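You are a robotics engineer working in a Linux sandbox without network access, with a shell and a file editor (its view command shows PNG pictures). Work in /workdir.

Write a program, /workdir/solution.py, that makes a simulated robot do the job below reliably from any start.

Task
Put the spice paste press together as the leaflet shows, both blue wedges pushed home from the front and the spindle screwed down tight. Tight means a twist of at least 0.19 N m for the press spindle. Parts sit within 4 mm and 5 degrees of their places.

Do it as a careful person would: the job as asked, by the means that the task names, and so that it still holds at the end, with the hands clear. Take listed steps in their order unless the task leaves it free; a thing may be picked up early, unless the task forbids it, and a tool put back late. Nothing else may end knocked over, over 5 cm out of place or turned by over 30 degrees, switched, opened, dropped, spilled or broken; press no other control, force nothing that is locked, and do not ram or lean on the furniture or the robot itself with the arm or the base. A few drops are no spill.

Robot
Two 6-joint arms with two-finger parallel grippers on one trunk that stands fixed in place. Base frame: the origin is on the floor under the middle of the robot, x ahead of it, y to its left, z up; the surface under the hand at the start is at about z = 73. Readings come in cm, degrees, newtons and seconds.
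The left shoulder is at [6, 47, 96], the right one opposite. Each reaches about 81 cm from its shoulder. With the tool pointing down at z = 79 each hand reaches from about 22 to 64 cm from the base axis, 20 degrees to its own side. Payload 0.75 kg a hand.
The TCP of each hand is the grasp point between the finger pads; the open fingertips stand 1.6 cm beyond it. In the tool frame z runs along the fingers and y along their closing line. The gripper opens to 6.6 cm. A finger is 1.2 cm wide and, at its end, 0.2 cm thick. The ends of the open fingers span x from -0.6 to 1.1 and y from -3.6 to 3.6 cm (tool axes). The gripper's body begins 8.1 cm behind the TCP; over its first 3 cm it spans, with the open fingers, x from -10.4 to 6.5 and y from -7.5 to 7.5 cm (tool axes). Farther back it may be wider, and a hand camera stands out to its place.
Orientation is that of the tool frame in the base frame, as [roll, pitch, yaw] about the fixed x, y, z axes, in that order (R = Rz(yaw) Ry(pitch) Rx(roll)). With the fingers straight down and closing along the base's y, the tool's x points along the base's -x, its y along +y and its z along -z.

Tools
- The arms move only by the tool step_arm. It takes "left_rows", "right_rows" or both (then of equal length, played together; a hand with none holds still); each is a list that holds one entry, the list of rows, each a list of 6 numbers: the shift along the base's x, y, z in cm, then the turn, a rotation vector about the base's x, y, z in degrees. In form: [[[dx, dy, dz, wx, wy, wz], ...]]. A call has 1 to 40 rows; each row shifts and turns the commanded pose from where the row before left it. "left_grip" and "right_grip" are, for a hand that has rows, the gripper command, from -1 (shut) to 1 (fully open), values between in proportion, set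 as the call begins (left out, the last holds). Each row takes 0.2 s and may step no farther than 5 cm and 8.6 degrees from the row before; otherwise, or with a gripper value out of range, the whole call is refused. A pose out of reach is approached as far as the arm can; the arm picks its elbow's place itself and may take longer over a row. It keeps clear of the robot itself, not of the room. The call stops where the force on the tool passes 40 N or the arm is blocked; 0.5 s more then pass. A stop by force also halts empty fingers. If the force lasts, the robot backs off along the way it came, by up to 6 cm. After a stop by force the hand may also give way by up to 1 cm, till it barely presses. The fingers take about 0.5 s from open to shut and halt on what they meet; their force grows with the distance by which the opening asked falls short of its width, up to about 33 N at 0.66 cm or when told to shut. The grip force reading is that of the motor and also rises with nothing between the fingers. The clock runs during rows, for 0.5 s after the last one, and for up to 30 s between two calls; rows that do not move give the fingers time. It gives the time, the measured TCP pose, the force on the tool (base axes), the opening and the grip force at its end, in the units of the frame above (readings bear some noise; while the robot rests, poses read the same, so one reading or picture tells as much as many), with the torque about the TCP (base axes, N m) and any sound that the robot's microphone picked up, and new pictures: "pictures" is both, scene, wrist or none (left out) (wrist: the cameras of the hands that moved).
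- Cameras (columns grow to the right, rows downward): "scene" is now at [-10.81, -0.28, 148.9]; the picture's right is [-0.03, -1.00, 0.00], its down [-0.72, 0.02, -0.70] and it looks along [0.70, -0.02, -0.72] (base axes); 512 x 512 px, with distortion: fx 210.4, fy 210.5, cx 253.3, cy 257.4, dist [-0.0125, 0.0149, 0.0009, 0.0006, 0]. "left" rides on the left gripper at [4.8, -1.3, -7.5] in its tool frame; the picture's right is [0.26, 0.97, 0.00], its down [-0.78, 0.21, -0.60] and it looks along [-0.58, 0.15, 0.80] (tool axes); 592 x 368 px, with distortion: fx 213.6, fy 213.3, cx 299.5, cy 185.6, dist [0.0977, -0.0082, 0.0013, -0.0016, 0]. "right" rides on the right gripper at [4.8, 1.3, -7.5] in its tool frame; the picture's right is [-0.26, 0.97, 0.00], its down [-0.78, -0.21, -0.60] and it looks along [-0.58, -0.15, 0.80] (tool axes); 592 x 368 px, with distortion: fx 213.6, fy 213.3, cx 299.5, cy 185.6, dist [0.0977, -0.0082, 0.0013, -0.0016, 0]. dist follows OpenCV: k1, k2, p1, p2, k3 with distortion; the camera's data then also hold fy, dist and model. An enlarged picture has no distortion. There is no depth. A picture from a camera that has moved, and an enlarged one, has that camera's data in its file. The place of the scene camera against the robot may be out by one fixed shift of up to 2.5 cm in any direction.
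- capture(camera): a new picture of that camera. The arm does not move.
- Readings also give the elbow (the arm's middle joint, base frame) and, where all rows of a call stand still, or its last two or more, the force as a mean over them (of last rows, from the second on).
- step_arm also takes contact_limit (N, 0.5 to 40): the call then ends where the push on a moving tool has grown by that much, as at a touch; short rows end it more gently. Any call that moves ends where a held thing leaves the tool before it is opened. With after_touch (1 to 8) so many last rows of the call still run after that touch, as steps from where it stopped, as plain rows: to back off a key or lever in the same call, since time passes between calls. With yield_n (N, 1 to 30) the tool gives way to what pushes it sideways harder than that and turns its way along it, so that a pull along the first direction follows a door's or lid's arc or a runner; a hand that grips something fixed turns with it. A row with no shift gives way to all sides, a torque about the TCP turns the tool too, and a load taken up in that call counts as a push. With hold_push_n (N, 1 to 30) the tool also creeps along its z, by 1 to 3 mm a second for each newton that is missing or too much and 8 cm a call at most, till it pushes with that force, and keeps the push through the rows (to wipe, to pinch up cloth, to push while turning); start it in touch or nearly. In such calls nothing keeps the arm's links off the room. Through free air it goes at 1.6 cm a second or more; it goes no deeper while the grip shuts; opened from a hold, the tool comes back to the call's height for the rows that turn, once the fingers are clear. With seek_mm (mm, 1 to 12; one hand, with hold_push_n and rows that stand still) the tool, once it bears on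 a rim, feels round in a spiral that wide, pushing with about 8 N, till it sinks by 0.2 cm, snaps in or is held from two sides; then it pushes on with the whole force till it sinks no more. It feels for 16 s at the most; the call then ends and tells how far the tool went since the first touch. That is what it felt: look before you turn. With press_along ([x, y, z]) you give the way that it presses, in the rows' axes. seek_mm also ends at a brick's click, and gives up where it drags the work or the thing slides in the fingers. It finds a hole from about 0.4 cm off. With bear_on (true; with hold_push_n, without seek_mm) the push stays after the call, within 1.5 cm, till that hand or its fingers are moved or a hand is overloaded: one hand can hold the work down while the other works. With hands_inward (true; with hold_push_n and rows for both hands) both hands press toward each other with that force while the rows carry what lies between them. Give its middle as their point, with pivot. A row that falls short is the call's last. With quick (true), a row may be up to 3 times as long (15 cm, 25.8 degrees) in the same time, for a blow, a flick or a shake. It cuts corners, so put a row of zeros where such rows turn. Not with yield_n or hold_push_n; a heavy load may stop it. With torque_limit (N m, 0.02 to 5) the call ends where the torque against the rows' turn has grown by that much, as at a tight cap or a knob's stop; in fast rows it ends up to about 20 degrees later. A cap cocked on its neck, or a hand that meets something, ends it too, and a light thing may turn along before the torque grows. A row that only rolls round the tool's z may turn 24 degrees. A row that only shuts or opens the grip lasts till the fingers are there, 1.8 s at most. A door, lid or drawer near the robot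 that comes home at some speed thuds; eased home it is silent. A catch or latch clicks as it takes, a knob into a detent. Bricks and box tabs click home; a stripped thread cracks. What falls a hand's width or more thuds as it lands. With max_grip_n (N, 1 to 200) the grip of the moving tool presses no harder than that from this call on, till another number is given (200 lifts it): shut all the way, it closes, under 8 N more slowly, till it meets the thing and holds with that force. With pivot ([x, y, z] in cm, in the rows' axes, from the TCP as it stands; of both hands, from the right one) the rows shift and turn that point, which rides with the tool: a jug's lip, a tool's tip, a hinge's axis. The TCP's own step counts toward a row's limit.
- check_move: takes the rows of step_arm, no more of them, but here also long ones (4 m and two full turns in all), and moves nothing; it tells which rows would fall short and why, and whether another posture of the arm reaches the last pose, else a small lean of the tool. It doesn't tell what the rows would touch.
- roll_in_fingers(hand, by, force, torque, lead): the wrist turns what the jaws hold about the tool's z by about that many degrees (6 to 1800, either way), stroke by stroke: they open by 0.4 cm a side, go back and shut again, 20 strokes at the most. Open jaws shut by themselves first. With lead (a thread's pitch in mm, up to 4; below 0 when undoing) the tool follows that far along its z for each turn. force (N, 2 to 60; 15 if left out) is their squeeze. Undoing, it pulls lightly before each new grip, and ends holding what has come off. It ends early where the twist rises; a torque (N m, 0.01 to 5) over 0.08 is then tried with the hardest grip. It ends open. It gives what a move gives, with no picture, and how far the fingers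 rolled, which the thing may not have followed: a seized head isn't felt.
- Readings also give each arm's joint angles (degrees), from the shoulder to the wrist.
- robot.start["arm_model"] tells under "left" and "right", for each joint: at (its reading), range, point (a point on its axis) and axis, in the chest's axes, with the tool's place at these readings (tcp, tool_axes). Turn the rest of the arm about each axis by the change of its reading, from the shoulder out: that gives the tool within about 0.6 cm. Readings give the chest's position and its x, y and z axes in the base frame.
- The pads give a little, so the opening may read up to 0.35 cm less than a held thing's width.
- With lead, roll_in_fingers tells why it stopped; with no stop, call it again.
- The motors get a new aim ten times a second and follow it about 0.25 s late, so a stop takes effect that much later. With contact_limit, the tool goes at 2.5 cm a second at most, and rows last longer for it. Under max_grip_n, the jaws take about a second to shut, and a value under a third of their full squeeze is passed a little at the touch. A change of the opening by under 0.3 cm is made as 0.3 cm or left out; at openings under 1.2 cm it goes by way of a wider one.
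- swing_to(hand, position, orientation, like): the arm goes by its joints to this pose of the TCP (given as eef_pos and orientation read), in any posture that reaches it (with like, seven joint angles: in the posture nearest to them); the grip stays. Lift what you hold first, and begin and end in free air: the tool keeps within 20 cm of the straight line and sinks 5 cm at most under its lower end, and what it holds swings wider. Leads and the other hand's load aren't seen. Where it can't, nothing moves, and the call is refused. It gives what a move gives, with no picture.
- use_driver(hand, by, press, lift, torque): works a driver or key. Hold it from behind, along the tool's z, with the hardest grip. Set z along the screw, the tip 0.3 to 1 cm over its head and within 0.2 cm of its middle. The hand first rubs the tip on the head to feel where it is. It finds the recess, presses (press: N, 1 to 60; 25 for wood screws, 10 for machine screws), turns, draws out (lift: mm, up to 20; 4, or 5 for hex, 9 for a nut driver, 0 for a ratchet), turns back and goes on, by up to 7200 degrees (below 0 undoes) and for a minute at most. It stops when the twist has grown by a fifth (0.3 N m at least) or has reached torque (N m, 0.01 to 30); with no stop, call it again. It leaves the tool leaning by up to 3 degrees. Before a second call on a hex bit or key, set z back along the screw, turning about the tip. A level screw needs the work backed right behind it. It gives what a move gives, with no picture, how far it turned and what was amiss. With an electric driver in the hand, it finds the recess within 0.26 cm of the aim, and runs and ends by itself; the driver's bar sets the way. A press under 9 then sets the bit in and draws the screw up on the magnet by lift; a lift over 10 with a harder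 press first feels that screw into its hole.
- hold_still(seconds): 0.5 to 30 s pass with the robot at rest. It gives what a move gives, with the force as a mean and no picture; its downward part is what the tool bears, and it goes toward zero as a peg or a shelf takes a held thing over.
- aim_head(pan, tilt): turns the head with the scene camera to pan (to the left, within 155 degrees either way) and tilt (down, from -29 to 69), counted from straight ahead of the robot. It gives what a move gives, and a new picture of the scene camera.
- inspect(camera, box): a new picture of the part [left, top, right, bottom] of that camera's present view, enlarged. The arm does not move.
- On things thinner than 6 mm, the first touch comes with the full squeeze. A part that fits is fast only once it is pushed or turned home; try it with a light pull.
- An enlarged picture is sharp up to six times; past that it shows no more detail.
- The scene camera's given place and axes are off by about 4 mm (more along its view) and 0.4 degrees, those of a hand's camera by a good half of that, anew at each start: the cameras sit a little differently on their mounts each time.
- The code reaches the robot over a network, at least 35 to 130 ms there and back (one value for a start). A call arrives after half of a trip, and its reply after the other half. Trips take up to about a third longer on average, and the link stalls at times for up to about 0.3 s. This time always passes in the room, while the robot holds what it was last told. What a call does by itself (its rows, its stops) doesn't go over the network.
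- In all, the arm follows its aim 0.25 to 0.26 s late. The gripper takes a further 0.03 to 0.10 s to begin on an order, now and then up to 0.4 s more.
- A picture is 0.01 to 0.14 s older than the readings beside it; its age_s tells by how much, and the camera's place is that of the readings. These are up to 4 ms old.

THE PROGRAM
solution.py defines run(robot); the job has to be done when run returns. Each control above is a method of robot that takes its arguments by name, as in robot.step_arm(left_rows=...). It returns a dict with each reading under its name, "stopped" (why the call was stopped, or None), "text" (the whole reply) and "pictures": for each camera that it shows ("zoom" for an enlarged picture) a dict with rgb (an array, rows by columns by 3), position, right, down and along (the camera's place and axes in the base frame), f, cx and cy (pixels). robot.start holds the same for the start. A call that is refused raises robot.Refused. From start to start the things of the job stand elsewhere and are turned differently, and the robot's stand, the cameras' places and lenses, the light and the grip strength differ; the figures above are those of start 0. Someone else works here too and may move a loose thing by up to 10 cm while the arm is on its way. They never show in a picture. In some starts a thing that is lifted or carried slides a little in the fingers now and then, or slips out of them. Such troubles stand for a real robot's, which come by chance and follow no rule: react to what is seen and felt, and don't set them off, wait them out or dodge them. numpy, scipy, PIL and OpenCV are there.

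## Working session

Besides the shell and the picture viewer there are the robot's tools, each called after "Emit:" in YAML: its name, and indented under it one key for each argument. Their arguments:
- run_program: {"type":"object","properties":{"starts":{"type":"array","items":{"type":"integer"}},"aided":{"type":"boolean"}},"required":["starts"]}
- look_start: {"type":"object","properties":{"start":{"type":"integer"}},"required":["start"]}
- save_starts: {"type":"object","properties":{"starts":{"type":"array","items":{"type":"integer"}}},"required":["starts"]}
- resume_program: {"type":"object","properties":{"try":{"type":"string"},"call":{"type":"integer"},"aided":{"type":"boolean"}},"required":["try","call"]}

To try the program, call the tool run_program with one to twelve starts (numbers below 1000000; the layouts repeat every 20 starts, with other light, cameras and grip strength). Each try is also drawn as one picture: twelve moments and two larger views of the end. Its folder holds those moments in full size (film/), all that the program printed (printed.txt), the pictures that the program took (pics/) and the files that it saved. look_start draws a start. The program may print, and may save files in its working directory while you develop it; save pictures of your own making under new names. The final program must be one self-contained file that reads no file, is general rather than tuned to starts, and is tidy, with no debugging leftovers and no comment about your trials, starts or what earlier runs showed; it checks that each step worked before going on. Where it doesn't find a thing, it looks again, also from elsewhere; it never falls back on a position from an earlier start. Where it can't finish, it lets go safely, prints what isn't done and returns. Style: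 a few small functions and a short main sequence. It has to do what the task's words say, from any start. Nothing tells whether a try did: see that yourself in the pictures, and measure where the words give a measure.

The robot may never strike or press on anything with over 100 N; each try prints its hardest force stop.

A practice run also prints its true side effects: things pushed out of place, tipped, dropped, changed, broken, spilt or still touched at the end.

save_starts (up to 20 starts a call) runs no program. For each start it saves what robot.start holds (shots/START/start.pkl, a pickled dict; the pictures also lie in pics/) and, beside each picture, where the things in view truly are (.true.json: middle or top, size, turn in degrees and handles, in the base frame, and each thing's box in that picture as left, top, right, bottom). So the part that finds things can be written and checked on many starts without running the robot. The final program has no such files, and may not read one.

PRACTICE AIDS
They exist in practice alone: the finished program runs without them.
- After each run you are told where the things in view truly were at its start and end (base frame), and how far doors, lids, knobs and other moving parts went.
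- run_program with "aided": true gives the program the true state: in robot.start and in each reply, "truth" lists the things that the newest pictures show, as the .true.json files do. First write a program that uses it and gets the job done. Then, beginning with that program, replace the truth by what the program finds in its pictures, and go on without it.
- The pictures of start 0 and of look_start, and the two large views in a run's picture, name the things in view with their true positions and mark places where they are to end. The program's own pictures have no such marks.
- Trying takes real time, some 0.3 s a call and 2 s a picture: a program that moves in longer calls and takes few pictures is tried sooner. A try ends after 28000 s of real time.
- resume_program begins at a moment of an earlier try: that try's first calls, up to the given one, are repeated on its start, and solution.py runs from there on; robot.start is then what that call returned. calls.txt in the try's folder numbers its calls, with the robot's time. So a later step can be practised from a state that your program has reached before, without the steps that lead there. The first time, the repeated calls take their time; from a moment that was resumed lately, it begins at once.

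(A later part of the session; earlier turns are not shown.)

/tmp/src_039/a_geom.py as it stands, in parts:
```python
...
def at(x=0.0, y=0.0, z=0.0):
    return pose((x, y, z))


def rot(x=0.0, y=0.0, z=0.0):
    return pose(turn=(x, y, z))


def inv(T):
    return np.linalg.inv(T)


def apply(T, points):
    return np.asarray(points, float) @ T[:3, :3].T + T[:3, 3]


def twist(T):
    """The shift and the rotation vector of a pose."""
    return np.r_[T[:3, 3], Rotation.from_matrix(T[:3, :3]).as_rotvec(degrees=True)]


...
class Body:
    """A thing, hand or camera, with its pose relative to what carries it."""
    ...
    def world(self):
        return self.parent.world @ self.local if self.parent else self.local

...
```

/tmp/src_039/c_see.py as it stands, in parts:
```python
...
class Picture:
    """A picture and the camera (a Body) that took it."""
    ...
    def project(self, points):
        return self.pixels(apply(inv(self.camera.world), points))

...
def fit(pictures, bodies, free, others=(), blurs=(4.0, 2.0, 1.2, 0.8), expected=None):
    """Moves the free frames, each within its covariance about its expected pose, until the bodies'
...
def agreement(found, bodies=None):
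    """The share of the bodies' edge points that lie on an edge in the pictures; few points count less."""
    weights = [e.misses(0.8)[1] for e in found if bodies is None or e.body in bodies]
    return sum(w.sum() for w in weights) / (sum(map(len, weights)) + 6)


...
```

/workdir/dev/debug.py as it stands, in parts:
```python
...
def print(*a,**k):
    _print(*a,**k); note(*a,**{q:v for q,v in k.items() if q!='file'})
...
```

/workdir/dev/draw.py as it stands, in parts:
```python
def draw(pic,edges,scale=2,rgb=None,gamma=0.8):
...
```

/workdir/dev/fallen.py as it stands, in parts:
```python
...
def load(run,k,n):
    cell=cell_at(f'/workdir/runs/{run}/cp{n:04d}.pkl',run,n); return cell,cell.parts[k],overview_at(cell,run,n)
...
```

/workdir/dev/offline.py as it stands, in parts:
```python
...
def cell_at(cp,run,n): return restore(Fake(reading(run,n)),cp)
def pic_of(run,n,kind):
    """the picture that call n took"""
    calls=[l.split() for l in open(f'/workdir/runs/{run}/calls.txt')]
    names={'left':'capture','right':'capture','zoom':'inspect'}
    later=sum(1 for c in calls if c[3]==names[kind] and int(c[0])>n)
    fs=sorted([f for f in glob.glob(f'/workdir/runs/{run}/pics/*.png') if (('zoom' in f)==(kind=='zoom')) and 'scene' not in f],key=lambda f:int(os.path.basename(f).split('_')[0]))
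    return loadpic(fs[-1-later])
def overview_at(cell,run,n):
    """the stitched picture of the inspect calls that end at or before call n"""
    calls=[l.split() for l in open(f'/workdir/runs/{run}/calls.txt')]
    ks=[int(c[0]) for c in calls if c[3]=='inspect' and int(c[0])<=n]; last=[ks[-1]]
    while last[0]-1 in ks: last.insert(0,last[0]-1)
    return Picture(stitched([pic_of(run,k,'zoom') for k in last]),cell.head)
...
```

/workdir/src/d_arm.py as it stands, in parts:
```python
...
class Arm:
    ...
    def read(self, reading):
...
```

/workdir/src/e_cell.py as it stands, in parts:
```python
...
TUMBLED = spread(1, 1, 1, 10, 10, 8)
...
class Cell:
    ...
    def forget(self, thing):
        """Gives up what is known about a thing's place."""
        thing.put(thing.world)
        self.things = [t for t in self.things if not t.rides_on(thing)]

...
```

```bash
cd /workdir; grep -A75 "DROP short" runs/040_start12/log.txt | grep -v -e truth -e "== lost" | cut -c1-170 | head -64; grep -A16 "done beam" runs/040_start12/log.txt | grep -v truth | cut -c1-170
```

```text
DROP short divider from 3.8 call 140
Looking again: injected drop
    look@168 l [0.62/452] d[ 0.03  0.08  0.08 -0.06 -0.01 -0.12] s[0.3  0.63]
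  search short divider call 168 at [48.07 37.38 75.31]
     1.38 [48.85 37.22 75.86] tilt 39 [(1.39, 0.73, 87), (1.36, 0.74, 51)]
     1.32 [47.75 37.83 77.18] tilt 39 [(1.37, 0.71, 94), (1.28, 0.7, 50)]
     1.29 [48.85 37.23 75.85] tilt 141 [(1.35, 0.72, 95), (1.24, 0.71, 56)]
grip short divider left at [-2.44  0.    3.71] x [0.97 0.   0.26] z [ 0.26  0.   -0.97] q [-30.  31. 121.  88.  31. -25.] [-65.  40.  82.  16.  53. 106.] cost 1.95
    look@171 l [0.65/741] d[-0.05 -0.06 -0.1  -0.07 -0.21 -0.37] s[0.31 0.74]
    look@174 l [0.67/659] d[ 0.05 -0.02 -0.05 -0.06 -0.13 -0.28] s[0.23 0.55]
    look@179 l [0.38/513] d[-0.22 -0.22 -0.09  1.06 -0.23  0.02] s[0.16 0.36]
    look@179 l [0.41/484] d[-0.72 -0.48  0.48 -0.2  -1.18 -0.91] s[0.16 0.36]
Looking again: the left camera does not show what it should
gone: short divider
    look@205 l [0.61/465] d[ 0.06  0.06  0.2  -0.38 -0.32  0.17] s[0.63 0.7 ]
  search short divider call 205 at [49.31 37.45 75.16]
     1.38 [50.21 37.32 75.79] tilt 42 [(1.37, 0.72, 87), (1.4, 0.76, 50)]
     1.29 [49.03 37.29 75.47] tilt 1 [(1.29, 0.7, 111), (1.29, 0.73, 67)]
     1.28 [50.13 37.29 75.86] tilt 140 [(1.31, 0.71, 91), (1.24, 0.7, 55)]
grip short divider left at [-2.44  0.    3.89] x [ 0.97  0.   -0.26] z [-0.26  0.   -0.97] q [-22.  30. 125. 106.  31. 141.] [-55.  50.  62. -14.  77. 130.] cost 2.08
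    look@208 l [0.51/515] d[ 0.06 -0.07  0.21  0.02 -0.63 -0.07] s[0.42 0.83]
    look@211 l [0.65/487] d[-0.   -0.06 -0.31 -0.03  0.4   0.02] s[0.21 0.43]
    look@216 l [0.64/404] d[-0.11  0.14 -0.02  0.01  0.08 -0.09] s[0.2  0.42]
closed 0.92 0.4
Looking again: the fingers missed the short divider
   !! call 221 step_arm ['left hand out of reach, approached as far as the arm can: row 3 (row 3: joint 6 at its end (1 is at the shoulder); short by 2.5 cm and 1.0 degre
   !! call 222 step_arm ['left hand out of reach, approached as far as the arm can: row 3 (row 3: joint 6 at its end (1 is at the shoulder); short by 1.3 cm and 1.0 degre
gone: short divider
    look@244 l [0.79/558] d[-0.2  -0.03 -0.01  0.12  1.14 -0.14] s[0.34 0.69]
  search short divider call 244 at [72.03 16.83 74.43]
     1.14 [72.42 16.89 74.09] tilt 53 [(1.4, 0.76, 65), (0.88, 0.39, 56)]
     1.14 [75.88 16.55 73.52] tilt 47 [(1.09, 0.7, 61), (1.18, 0.7, 70)]
     1.08 [74.61 17.59 74.61] tilt 52 [(1.08, 0.66, 70), (1.08, 0.62, 64)]
    look@262 l [0.80/471] d[-0.07  0.03  0.01  0.17  0.28  0.01] s[0.13 0.29]
  search short divider call 262 at [71.1  12.99 74.79]
     1.16 [70.85 15.41 75.44] tilt 48 [(1.39, 0.76, 64), (0.93, 0.54, 76)]
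     1.15 [70.73 15.88 75.56] tilt 49 [(1.41, 0.76, 67), (0.9, 0.49, 62)]
     1.14 [70.47 15.31 75.79] tilt 49 [(1.39, 0.76, 67), (0.9, 0.51, 72)]
Looking again: the left hand did not get where it was sent
    look@287 l [0.61/454] d[ 0.03  0.04 -0.06 -0.31 -0.32  0.1 ] s[0.29 0.62]
  search short divider call 287 at [50.08 37.52 75.2 ]
     1.33 [49.84 37.38 75.47] tilt 7 [(1.36, 0.73, 109), (1.31, 0.75, 65)]
     1.33 [49.84 37.37 75.46] tilt 6 [(1.35, 0.74, 104), (1.3, 0.75, 67)]
     1.32 [49.84 37.38 75.48] tilt 7 [(1.35, 0.73, 107), (1.3, 0.75, 67)]
grip short divider left at [-1.75  0.    3.8 ] x [-1.  0.  0.] z [ 0.  0. -1.] q [-10.  33. 101.   1.  39.  80.] [-59.  44.  72.  -2.  63. -58.] cost 1.08
    look@290 l [0.77/838] d[ 0.05  0.06 -0.07  0.02 -0.07  0.  ] s[0.29 0.66]
    look@292 l [0.74/628] d[ 0.02 -0.05 -0.02 -0.07 -0.08  0.04] s[0.15 0.35]
    look@294 l [0.72/546] d[ 0.01 -0.02  0.02 -0.3  -0.08 -0.02] s[0.13 0.3 ]
closed 0.29 0.4
    look@297 l [0.25/307 held 0.60/40] d[ 0.01 -0.06  0.02  0.03 -0.21 -0.38] s[0.14 0.32] grasp[-0.07  0.08 -0.06 -0.23  0.44  0.11]
    look@297 l [0.23/285 held 0.60/40] d[-0.1  -0.18  0.83  0.76 -0.11  0.01] s[0.14 0.32] grasp[-0.07  0.08 -0.06 -0.23  0.44  0.11]
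Looking again: the left camera does not show what it should
== picked short divider: call 306 t=962s
    look@311 l [0.75/1004 held 0.59/41] [0.78/1662 held 0.59/13] d[ 0.19 -0.09 -0.24  0.18  0.42  0.01] s[0.66 1.06] grasp[-0.01  0.03 -0.01 -0.74  0.59  0.02]
    look@314 l [0.75/1027 held 0.60/41] [0.78/1668 held 0.56/11] d[-0.02 -0.   -0.01  0.04  0.1  -0.07] s[0.08 0.19] grasp[-0.02  0.03  0.   -0.72  0.49  0.06]
  align [0.15 0.   6.1 ]: out 0.03 off 0.02 [ 0.01  0.01  0.02 -0.05 -0.16 -0.02]
    look@317 l [0.74/974 held 0.60/41] [0.78/1559 held 0.53/10] d[ 0.03 -0.01  0.   -0.03 -0.1   0.06] s[0.08 0.2 ] grasp[-0.02  0.03  0.01 -0.74  0.54  0.05]
  align [0.15 0.   5.  ]: out -0.04 off 0.13 [-0.13  0.02 -0.05 -0.28  0.11 -0.05]
    look@322 l [0.73/887 held 0.66/41] [0.78/1471 held 0.52/9] d[-0.01  0.    0.   -0.    0.13 -0.03] s[0.07 0.17] grasp[-0.01  0.03 -0.   -0.69  0.84  0.01]
  align [0.15 0.   4.1 ]: out -0.04 off 0.14 [-0.13 -0.01 -0.08  0.09  0.57 -0.01]
    look@327 l [0.72/881 held 0.63/41] [0.78/1469 held 0.51/9] d[ 0.01 -0.01  0.    0.08 -0.09 -0.  ] s[0.06 0.15] grasp[-0.03  0.04  0.   -0.67  0.52  0.01]
  align [0.15 0.   4.1 ]: out -0.08 off 0.19 [-0.04  0.18 -0.1   0.3  -0.16  0.1 ]
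    look@330 l [0.73/889 held 0.64/41] [0.78/1487 held 0.54/10] d[-0.01  0.01  0.01 -0.04  0.03  0.01] s[0.05 0.13] grasp[-0.02  0.03 -0.01 -0.71  0.55  0.01]
  align [0.15 0.   4.1 ]: out 0.09 off 0.09 [ 0.02  0.08  0.07  0.18 -0.22  0.09]
== done beam: call 744 t=2062s
grip wedge left at [-2.32  0.    2.07] x [0.92 0.   0.38] z [ 0.38  0.   -0.92] q [-31.  38. 100.  30.  27. 119.] [-71.  54.  41.  21.  78. 107.] cost 2.21
    look@748 l [0.67/401] d[-0.28 -0.04 -0.11 -0.52  0.11 -0.16] s[0.31 0.68]
Looking again: the wedge is not where it was
== lost: call 748 t=2071s
grip wedge left at [-1.68  0.    2.33] x [-0.92  0.   -0.38] z [ 0.38  0.   -0.92] q [-31.  38.  98.  27.  27. -58.] [-70.  55.  39.  20.  79. -72.] cost 2.25
    look@761 l [0.65/626] d[ 0.02 -0.19 -0.   -0.35  0.41 -0.04] s[0.3  0.66]
Looking again: the wedge is not where it was
== lost: call 761 t=2101s
grip wedge left at [-1.68  0.    2.33] x [-0.92  0.   -0.38] z [ 0.38  0.   -0.92] q [-30.  38.  98.  28.  27. -58.] [-70.  54.  40.  21.  78. -72.] cost 2.20
    look@773 l [0.65/613] d[-0.   -0.05 -0.01 -0.05  0.   -0.15] s[0.1  0.24]
Looking again: the wedge is not where it was
== lost: call 773 t=2125s
```

```bash
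cd /workdir; cat > dev/srch.py <<'EOF'
# offline replay of a search's second stage: cell, scene picture and hand picture at the call of a 'search' log line
exec(open('/workdir/dev/fallen.py').read().split("if __name__")[0])
KEY={'mould frame':[0],'long divider':[1],'short divider':[2],'red block':[3,4],'black block':[5,6],'pressure plate':[7],'beam':[8],'wedge':[9,10],'spindle':[11]}
def case(run,n,name):
    cell=cell_at(f'/workdir/runs/{run}/cp{n:04d}.pkl',run,n)
    part=[cell.parts[k] for k in KEY[name] if cell.parts[k] not in cell.things]
    if not part:
        part=[cell.parts[KEY[name][0]]]; cell.forget(part[0])
    calls=[l.split() for l in open(f'/workdir/runs/{run}/calls.txt')]
    side='left' if 'left' in ' '.join([c for c in calls if int(c[0])==n][0]) else 'right'
    side=[a['camera'] for k,nm,a,r in pickle.load(open(f'/workdir/runs/{run}/calls.pkl','rb'))[0] if k==n][0]
    arm=cell.arms[side=='right']
    return cell,part[0],overview_at(cell,run,n),Picture(pic_of(run,n,side),Body('camera',local=arm.camera.world))
def crop(pic,found,point,half,scale):
    u,v=pic.project(np.array(point,float)); im=draw(pic,found,scale)[:,:,::-1]; im=cv2.copyMakeBorder(im,400,400,400,400,0)
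    u,v=int(u*scale)+400,int(v*scale)+400
    return im[v-half[1]:v+half[1],u-half[0]:u+half[0]]
EOF
cat > /tmp/v.py <<'EOF'
exec(open('/workdir/dev/srch.py').read())
cell,part,scene,hand=case('040_start12',671,'beam')
rows=[]
for T in (at(57.7,-27.9,73.8),at(57.7,-27.9,75.8)@rot(y=180)):
    middle=Body('m',local=at(*apply(T,part.shape.middle))); tr=Body('t',part.shape,inv(middle.local)@T,middle)
    found,_=fit([scene,hand],[tr],{middle:TUMBLED},cell.things,(6,3,1.5,0.8))
    print(twist(tr.world),[(round(agreement([e]),2),len(e.uv)) for e in found])
    rows.append(np.hstack([crop(scene,found,middle.world[:3,3],(250,80),1.2),crop(hand,found,middle.world[:3,3],(250,80),1.7)]))
rows.append(np.hstack([crop(scene,[],middle.world[:3,3],(250,80),1.2),crop(hand,[],middle.world[:3,3],(250,80),1.7)]))
cv2.imwrite('/tmp/a.jpg',np.vstack(rows))
EOF
python3 /tmp/v.py
```

```text
[ 57.59 -27.9   73.75  -0.23  -0.05  -0.16] [(np.float64(0.82), 321), (np.float64(0.65), 220)]
[ 57.62 -27.9   75.69   0.34 179.91  -0.45] [(np.float64(0.82), 278), (np.float64(0.62), 181)]
```

View /tmp/a.jpg

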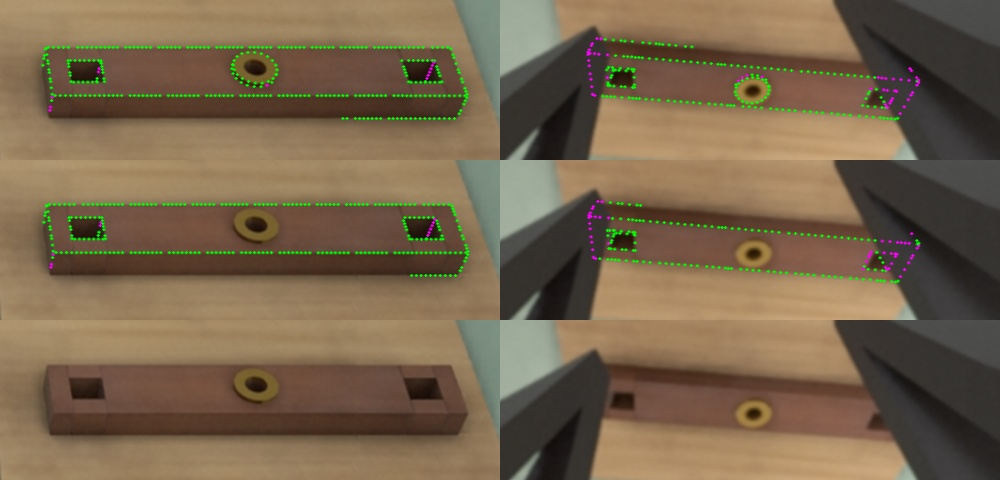

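```bash
cd /workdir; ls; ls src dev; wc -l src/*.py solution.py
```

```text
dev
pics
runs
shots
solution.py
src
start0
dev:
D.json
build.py
calls.py
debug.py
draw.py
dry.py
dryall.sh
ed.py
f38.py
fallen.py
fit_kf.py
fit_lag.py
fric.py
hdr.py
lib.py
m.py
mont.py
offline.py
pecks.py
plan.py
planall.sh
plot.py
pmodels.py
replay.py
srch.py
t1.py
t2.py
t3.py
t4.py
t5.py

src:
a_geom.py
b_models.py
c_see.py
d_arm.py
e_cell.py
f_plan.py
g_job.py
   224 src/a_geom.py
   195 src/b_models.py
   271 src/c_see.py
   162 src/d_arm.py
   277 src/e_cell.py
   117 src/f_plan.py
   549 src/g_job.py
  1940 solution.py
  3735 total
```

```bash
cd /workdir; cat src/a_geom.py src/b_models.py
```

```text
import itertools
from contextlib import suppress
from functools import cache

import cv2
import numpy as np
from scipy.linalg import block_diag
from scipy.spatial import ConvexHull
from scipy.spatial.transform import Rotation


class Failed(Exception):
    """A step could not be done."""


class Lost(Failed):
    """Things are not as they were taken to be."""


# ---------------------------------------------------------------- poses (4 x 4, cm and degrees)

X, Y, Z = np.eye(3)


def pose(shift=(0, 0, 0), turn=(0, 0, 0)):
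    T = np.eye(4)
    T[:3, :3] = cv2.Rodrigues(np.radians(np.array(turn, float)))[0]
    T[:3, 3] = shift
    return T


def at(x=0.0, y=0.0, z=0.0):
    return pose((x, y, z))


def rot(x=0.0, y=0.0, z=0.0):
    return pose(turn=(x, y, z))


def inv(T):
    return np.linalg.inv(T)


def apply(T, points):
    return np.asarray(points, float) @ T[:3, :3].T + T[:3, 3]


def twist(T):
    """The shift and the rotation vector of a pose."""
    return np.r_[T[:3, 3], Rotation.from_matrix(T[:3, :3]).as_rotvec(degrees=True)]


def step_between(A, B):
    """The shift and the turn, in the base's axes, that lead from pose A to pose B."""
    return np.r_[B[:3, 3] - A[:3, 3], twist(B @ inv(A))[3:]]


def stepped(T, step):
    """Pose T shifted, and turned about its own origin, in the base's axes."""
    moved = pose(turn=step[3:]) @ T
    moved[:3, 3] = T[:3, 3] + step[:3]
    return moved


def distance(A, B):
    """How far two poses differ, in cm; ten degrees count as one cm."""
    return norm(norm(step_between(A, B).reshape(2, 3)) * (1, 0.1))


def yaw_of(T):
    return np.degrees(np.arctan2(T[1, 0] - T[0, 1], T[0, 0] + T[1, 1]))


def tilt_of(T):
    return np.degrees(np.arccos(np.clip(T[2, 2], -1, 1)))


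def spread(*sigmas):
    """The covariance of a twist whose six numbers vary independently."""
    return np.diag(np.maximum(sigmas, 1e-4) ** 2)


def norm(v):
    return np.linalg.norm(v, axis=-1)


def unit(v):
    return v / (norm(v)[..., None] + 1e-12)


# ---------------------------------------------------------------- shapes

class Solid:
    """A convex piece of a part. Its edges are rounded by the given radius."""

    def __init__(self, corners, colour=None, radius=0.0):
        self.corners, self.colour, self.radius = np.array(corners, float), colour, radius
        hull = ConvexHull(self.corners)
        self.planes = hull.equations[np.unique(hull.equations.round(4) + 0.0, axis=0, return_index=True)[1]]
        self.edges = []
        for face, neighbours in enumerate(hull.neighbors):
            for k, other in enumerate(neighbours):
                n1, n2 = hull.equations[face, :3], hull.equations[other, :3]
                if face < other and n1 @ n2 < 0.9999:
                    self.edges.append((*np.delete(hull.simplices[face], k), n1, n2))


def span(a):
    return (-a, a) if np.isscalar(a) else a


def corners(x, y, z):
    """Corners of a box; each side is a range, or a half width about zero."""
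    return list(itertools.product(span(x), span(y), span(z)))


def box(x, y, z, colour=None, radius=0.0):
    return Solid(corners(x, y, z), colour, radius)


def loft(sections, colour=None):
    """The hull of level rectangles, each given by its two sides and its height."""
    return Solid([c for x, y, z in sections for c in corners(x, y, [z])], colour)


def drum(r, z, colour=None, radius=0.0, x=0.0, y=0.0, sides=20):
    a = np.arange(sides) * 2 * np.pi / sides
    return Solid([(x + r * np.cos(t), y + r * np.sin(t), h) for t in a for h in z], colour, radius)


def mirrored(solids, axis):
    flip = np.where(np.arange(3) == "xyz".index(axis), -1, 1)
    return solids + [Solid(s.corners * flip, s.colour, s.radius) for s in solids]


class Shape:
    """A union of solids, with points sampled along the edges that show on it."""

    def __init__(self, solids, pitch=0.25):
        self.solids = solids
        self.planes = np.vstack([s.planes for s in solids])
        self.first = np.cumsum([0] + [len(s.planes) for s in solids[:-1]])
        self.corners = np.vstack([s.corners for s in solids])
        self.middle = (self.corners.min(0) + self.corners.max(0)) / 2
        self.size = norm(self.corners - self.middle).max()
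        rows = []
        for k, s in enumerate(solids):
            for i, j, n1, n2 in s.edges:
                a, b = s.corners[i], s.corners[j]
                count = max(1, int(norm(b - a) / pitch))
                for t in (np.arange(count) + 0.5) / count:
                    rows.append([*(a + t * (b - a)), *unit(b - a), *n1, *n2, k, i, j, t])
        rows = np.array(rows).reshape(-1, 16)
        beside = unit(np.cross(rows[:, 3:6], rows[:, 6:9]))
        around = [rows[:, :3] + 0.02 * (np.cos(a) * rows[:, 6:9] + np.sin(a) * beside)
                  for a in np.arange(0.1, 2 * np.pi, np.pi / 16)]
        filled = sum(self.contains(p) for p in around) / 32
        bend = np.arccos(np.clip((rows[:, 6:9] * rows[:, 9:12]).sum(1), -1, 1)) / (2 * np.pi)
        convex, hollow = abs(filled - 0.5 + bend) < 0.04, (filled > 0.6) & (filled < 0.9)
        rows, self.hollow = rows[convex | hollow], hollow[convex | hollow]
        self.points, self.along, self.n1, self.n2 = np.split(rows[:, :12], 4, axis=1)
        self.radius = np.array([solids[int(k)].radius for k in rows[:, 12]])
        self.colour = np.array([solids[int(k)].colour for k in rows[:, 12]])
        self.source = rows[:, 12:]
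        samples = np.vstack([[s.corners.mean(0) for s in solids], self.corners, self.points])
        self.probes = samples[np.unique(samples // 0.6, axis=0, return_index=True)[1]]

    def distance(self, points):
        """How far points lie outside the shape, at least; below zero inside."""
        heights = points @ self.planes[:, :3].T + self.planes[:, 3]
        return np.maximum.reduceat(heights, self.first, axis=1).min(1)

    def contains(self, points):
        return self.distance(points) < 0

    def hides(self, eye, points, margin=0.0):
        """Which points the shape, grown by the margin, hides from the eye."""
        rays = points - eye
        near = norm(np.cross(unit(rays), self.middle - eye)) < self.size + 2 * margin
        slope = rays[near] @ self.planes[:, :3].T
        with np.errstate(divide="ignore", invalid="ignore"):
            t = (margin - self.planes[:, :3] @ eye - self.planes[:, 3]) / slope
        enter = np.maximum.reduceat(np.where(slope < 0, t, 0), self.first, axis=1)
        leave = np.minimum.reduceat(np.where(slope >= 0, t, 1), self.first, axis=1)
        near[near] = (np.maximum(enter, 0) < np.minimum(leave, 1)).any(1)
        return near


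class Body:
    """A thing, hand or camera, with its pose relative to what carries it."""

    def __init__(self, name, shape=None, local=np.eye(4), parent=None, margin=-0.02):
        self.name, self.shape, self.local, self.parent, self.margin = name, shape, local, parent, margin

    @property
    def world(self):
        return self.parent.world @ self.local if self.parent else self.local

    def put(self, world, parent=None):
        self.parent = parent
        self.local = inv(parent.world) @ world if parent else world

    def rides_on(self, other):
        return self is other or (self.parent is not None and self.parent.rides_on(other))


def clearance(shapes, bodies):
    """The least gap, up to 3 cm, between shapes at their poses and the bodies."""
    gap = 3.0
    for (shape, T), body in itertools.product(shapes, bodies):
        across = inv(body.world) @ T
        if body.shape.distance(apply(across, [shape.middle]))[0] < shape.size + gap:
            gap = min(gap, body.shape.distance(apply(across, shape.probes)).min(),
                      shape.distance(apply(inv(across), body.shape.probes)).min())
    return gap


def at_rest(shape, T, bodies):
    """Whether the shape could lie like that: sunk in none of the bodies, its middle over where it touches them."""
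    probes = apply(T, shape.probes)
    gaps = np.min([body.shape.distance(apply(inv(body.world), probes)) for body in bodies], 0)
    around = np.array([apply(rot(z=angle), X) for angle in range(0, 360, 30)])
    reach = (probes[gaps < 0.7] - apply(T, shape.middle)) @ around.T
    return gaps.min() > -0.7 and reach.max(0, initial=-1).min() > -0.5


# ---------------------------------------------------------------- the press and the hands
# Each part is drawn as it sits in the press: x to the back, y to the left, origin under its middle.

def base_shape():
    def cleat(x, y):
        return loft([(x, y, 3.4), (x, y, 3.95), (np.add(x, (0.2, -0.2)), np.add(y, (0.2, -0.2)), 4.43)], "brass")

    post = [box(1.3, (8.9, 11.1), (3.1, 11.2), "mahogany", 0.1),
            box(0.8, (9.1, 10.9), (11.2, 13.12), "mahogany"),
            box(0.8, (9.1, 9.55), (13.12, 14.02), "mahogany"),
            box(0.8, (10.45, 10.9), (13.12, 14.02), "mahogany"),
            loft([(0.8, (9.1, 10.9), 14.02), (0.8, (9.1, 10.9), 14.7), (0.53, (9.33, 10.67), 15.4)], "mahogany")]
    cleats = mirrored([cleat((5.3, 6.08), (4.53, 6.5)), cleat((2.73, 4.7), (7.6, 8.38))], "x")
    return Shape([box(7, 12, (0, 3.1), "mahogany", 0.3), box(6.6, 8.7, (3.1, 3.4), "black")]
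                 + mirrored(post + cleats, "y"))


def frame_shape():
    sections = ((0.26, 0), (0.26, 3.13), (0.35, 3.4))
    cheeks = [loft([((4.4, 4.8), (slot, 7.1), z) for slot, z in sections], "pine"),
              loft([((slot, 4.4), (6.7, 7.1), z) for slot, z in sections], "pine")]
    return Shape(mirrored([box((4.8, 5.2), 7.5, (0, 3.4), "pine")], "x")
                 + mirrored([box(4.8, (7.1, 7.5), (0, 3.4), "pine")] + mirrored(cheeks, "x"), "y"))


def long_shape():
    return Shape(mirrored([box(0.2, (0.26, 7.05), (0, 3.4), "steel")], "y") + [box(0.2, 0.26, (0, 1.7), "steel")])


def short_shape():
    return Shape(mirrored([box((0.26, 4.75), 0.2, (0, 3.4), "steel")], "x") + [box(0.26, 0.2, (1.7, 3.4), "steel")])


def block_shape(colour):
    return Shape([box(2.0, 3.15, (0, 2.18), colour), box(0.6, 1.6, (2.18, 4.58), colour, 0.12)])


def plate_shape():
    prongs = mirrored(mirrored([box((1.43, 2.4), (8.75, 10.8), (0, 0.7), "steel")], "x"), "y")
    return Shape([box(3.3, 8.75, (0, 0.7), "steel"), drum(1.3, (0.7, 2.28), "brass")] + prongs)


def beam_shape():
    end = [box(2, (10.98, 12.2), (0, 1.98), "mahogany")] + mirrored([box((0.89, 2), (9.01, 10.98), (0, 1.98), "mahogany")], "x")
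    return Shape([box(2, 9.01, (0, 1.98), "mahogany"), drum(1.3, (1.98, 2.3), "brass")] + mirrored(end, "y"))


def wedge_shape():
    shaft = [c for x, y in ((-0.9, 0.35), (2.15, 0.35), (2.9, 0.18)) for c in corners([x], y, (0, 0.7))]
    return Shape([box((-2.9, -0.9), 0.7, (0, 1.9), "blue", 0.1), Solid(shaft, "blue")])


def spindle_shape():
    lobes = [drum(0.78, (4.6, 6.2), "black", 0.15, 1.63 * np.sin(a), 1.63 * np.cos(a), 12)
             for a in np.arange(6) * np.pi / 3]
    return Shape([drum(2.08, (4.6, 6.2), "black", 0.15, sides=24), drum(0.55, (0, 3), "steel"),
                  drum(1.1, (3, 3.4), "steel"), drum(0.55, (3.4, 4.6), "steel")] + lobes)


PAD, TIPS = 0.35, 1.8                                   # the pads' middle along the tool's x, and their ends along its z


def finger_shape(side):
    """A finger: its end, drawn closely, and the rest."""
    end = (corners((-0.19, 0.84), (0, side * 0.08), [TIPS]) + corners((-1.25, 1.86), [side * 0.28], [-1.5])
           + corners((-0.85, 1.47), [side * 1.55], [-1.5]))
    rest = (((-1.25, 1.86), 1.55, -1.5), ((-1.9, 2.8), 2.3, -3.8), ((-2.1, 3.1), 2.5, -4.8), ((-1.6, 2.6), 2.5, -7))
    return Shape([Solid(end), loft([(x, (side * 0.28, side * thick), z) for x, thick, z in rest])])


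def hand_shape(camera_y):
    """The gripper without its fingers: rail, motor, wrist, camera and the housing opposite the camera."""
    return Shape([box((-2, 2.4), 7.3, (-9.6, -7)), box((-3.8, 2), 2.4, (-14, -8.8)), box(3.2, 3.2, (-23, -14)),
                  box((4.1, 6.4), (camera_y - 1.1, camera_y + 1.1), (-9.3, -7.1)),
                  box((-11.5, -3.8), 2.4, (-14, -9.6))], pitch=0.6)


AT_REST = spread(0.1, 0.1, 0, 0, 0, 0.6)                # how far a thing may be off since the last look


def tool_poses(grips, back=0.0):
    """Every way to take the grips, each a point for the pads, the axis they close along, and the width.
    Gives the tool's poses, so far back along the fingers, with the widths."""
    holds = []
    for (point, axis, width), sign, lean in itertools.product(grips, (1, -1), np.arange(-180, 180, 7.5)):
        y, z = sign * axis, apply(rot(*axis * lean), X if axis[2] else -Z)
        G = at(*point)
        G[:3, :3] = np.c_[np.cross(y, z), y, z]
        holds.append((G @ at(-PAD, 0, -back), width))
    return holds


class Thing(Body):
    """Something on the table. Its turns about z are those that leave it looking the same."""

    def __init__(self, name, shape, turns=(0, 180), grips=(), raised=0.0):
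        super().__init__(name, shape)
        self.turns, self.holds, self.upright, self.doubt = turns, tool_poses(grips), at(z=raised), AT_REST


class Part(Thing):
    """A part that goes to its seat on its host. It comes from the way out; at the entry, that far
    out, it first meets its guides. Its play is how far it may sit off the seat. Rough holds serve
    only to bring it into a better position."""

    way_out, leeway = Z, 0.45                           # it counts as home within the leeway

    def __init__(self, name, shape, host, seat, entry, play=(0.06, 0.06, 0.03, 0.15, 0.15, 0.5), rough=(), **more):
        super().__init__(name, shape, **more)
        self.host, self.seat, self.entry, self.play = host, at(*seat), entry, play
        self.rough_holds, self.stands_alone = [*self.holds, *rough], self.upright[2, 3] == 0
        self.origin, self.held_roughly = None, False    # where it was picked up, and how

    def rests(self):
        """About the ways it may lie or lean after a fall, over the origin. Broad parts do not turn over."""
        broad = np.ptp(self.shape.corners, axis=0)[:2].min() > 6
        angles = (12, 25) if broad else (12, 25, 60, 90, 120, 150, 180)
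        rests = [rot()] + [rot(*axis * angle * sign) for axis in (X, Y) for angle in angles
                           for sign in ((1,) if 180 in self.turns else (1, -1))]
        rests = [at(*-apply(R, self.shape.middle)[:2], -apply(R, self.shape.corners)[:, 2].min()) @ R for R in rests]
        return [self.upright] + [T for T in rests if apply(T, self.shape.middle)[2] < 4]

    def goal(self, gap=0.0):
        """The pose so far before the seat."""
        return self.host.world @ self.seat @ at(*gap * self.way_out)

    def stations(self):
        """The poses that a hand has to reach with it."""
        return [self.goal(gap) for gap in (0, self.entry, self.entry + 3)]

    def lead_in(self, held_at):
        """The poses, from its seat, by which it goes into its guides when held at that point."""
        return [at(z=self.entry + 0.35), at(z=self.entry - 0.7)]


class Span(Part):
    """A part that reaches from one guide to another."""

    def lead_in(self, held_at):
        """The held end dips into its guide and is laid against it; then the other end follows."""
        half = self.shape.corners.max(0) * (1, 1, 0)
        end = np.sign(held_at) * (half == half.max())
        dip = max(0.35, 0.05 * half.max())
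        tilt = rot(*np.cross(Z, end) * np.degrees(dip / half.max()))
        steps = (0.35 + dip, -0.15, tilt), (-0.1, -0.15, tilt), (-0.1, 0.2, tilt), (-0.7, 0.15, rot())
        return [at(*Z * (self.entry + rise) + shift * end) @ turn for rise, shift, turn in steps]


class Wedge(Part):
    way_out, leeway = -X, 0.95

    def lead_in(self, held_at):
        """The tip, held low, is set on the beam and slides along it into the post."""
        tilt = at(x=2.9) @ rot(y=10) @ at(x=-2.9)
        return [at(-self.entry - gap, 0, rise) @ tilt for gap, rise in ((0.45, 0.35), (0.45, -0.35), (-0.75, -0.35))]


def press_parts():
    """The base, and the parts in the leaflet's order."""
    base = Thing("base", base_shape(), grips=[((0, y, z), axis, width) for y in (-10, 10) for z in (4.6, 5.3, 6, 6.7)
                                              for axis, width in ((Y, 2.2), (X, 2.6))])
    frame = Part("mould frame", frame_shape(), base, (0, 0, 3.4), 1.05,
                 grips=[((x, y, 3.2), X, 0.8) for x in (-4.8, 4.8) for y in (-2.5, 2.5)]
                 + [((x, y, 3.2), Y, 0.8) for x in (-2.2, 2.2) for y in (-7.1, 7.1)])
    long = Span("long divider", long_shape(), frame, (0, 0, 0), 3.4, grips=[((0, y, 3.8), X, 0.4) for y in (-2.4, 2.4)],
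                rough=tool_poses([((0, y, 1.7), Z, 3.4) for y in (-2.2, 2.2, -4.2, 4.2)], TIPS + 0.55))
    short = Span("short divider", short_shape(), frame, (0, 0, 0), 3.4, grips=[((x, 0, 3.8), Y, 0.4) for x in (-2.1, 2.1)],
                 rough=tool_poses([((x, 0, 1.7), Z, 3.4) for x in (-2.1, 2.1, -3.8, 3.8)], TIPS + 0.55))
    rough = tool_poses([((0, 0, 3.5), X, 1.2), ((0, 0, 3.5), Y, 3.2), ((0, 0, 1.1), X, 4.0)], 1.2)
    blocks = [Part(colour + " block", block_shape(colour), frame, (x, y, 0), 3.4, grips=[((0, 0, 4.6), X, 1.2)], rough=rough)
              for colour, y in (("red", 3.45), ("black", -3.45)) for x in (2.3, -2.3)]
    plate = Span("pressure plate", plate_shape(), base, (0, 0, 8.0), 3.2, grips=[((0, 0, 2.85), X, 2.6)],
                 rough=tool_poses([((0, 0, 2.85), Y, 2.6)]))
    beam = Part("beam", beam_shape(), base, (0, 0, 11.2), 4.2, grips=[((0, 0, 2.3), X, 4.0)],
                rough=tool_poses([((0, y, 1), axis, width) for y in (-4.5, 4.5) for axis, width in ((X, 4.0), (Z, 2.0))], 1.4))
    rough = tool_poses([((-1.9, 0, 1.3), X, 2.0), ((1.3, 0, 0.35), Y, 0.7), ((1.3, 0, 0.35), Z, 0.7)], 1.5)
    wedges = [Wedge("wedge", wedge_shape(), base, (0.1, y, 13.2), 3.8, play=(0.4, 0.06, 0.03, 0.5, 0.3, 1.5),
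                    turns=(0,), grips=[((-2, 0, 2.2), Y, 1.4)], rough=rough) for y in (-10, 10)]
    spindle = Part("spindle", spindle_shape(), beam, (0, 0, 0.45), 1.85, play=(0.06, 0.06, 0.3, 0.5, 0.5, 10),
                   turns=range(0, 360, 60), raised=1.0, grips=[((0, 0, 6.4), X, 4.2), ((0, 0, 6.4), Y, 4.8)],
                   rough=tool_poses([((0, 0, 1.4), Y, 1.1)], 0.6))
    return base, [frame, long, short, *blocks, plate, beam, *wedges, spindle]


def stands(parts):
    """The rails that the dividers stand in at first, and the spindle's holder."""
    def rails(x, y, axis):
        return mirrored([box(x, y, (0, 1.15), "oak", 0.1)], axis)

    solids = {"long divider": rails((0.22, 1.02), 5, "x"), "short divider": rails(3.5, (0.22, 1.02), "y"),
              "spindle": mirrored([box((0.6, 1.78), 1.78, (-1, 2.98), "oak")], "x")
              + mirrored([box(0.6, (0.6, 1.78), (-1, 2.98), "oak")], "y")}
    return [Body("stand", Shape(solids[part.name]), parent=part) for part in parts if part.name in solids]
```

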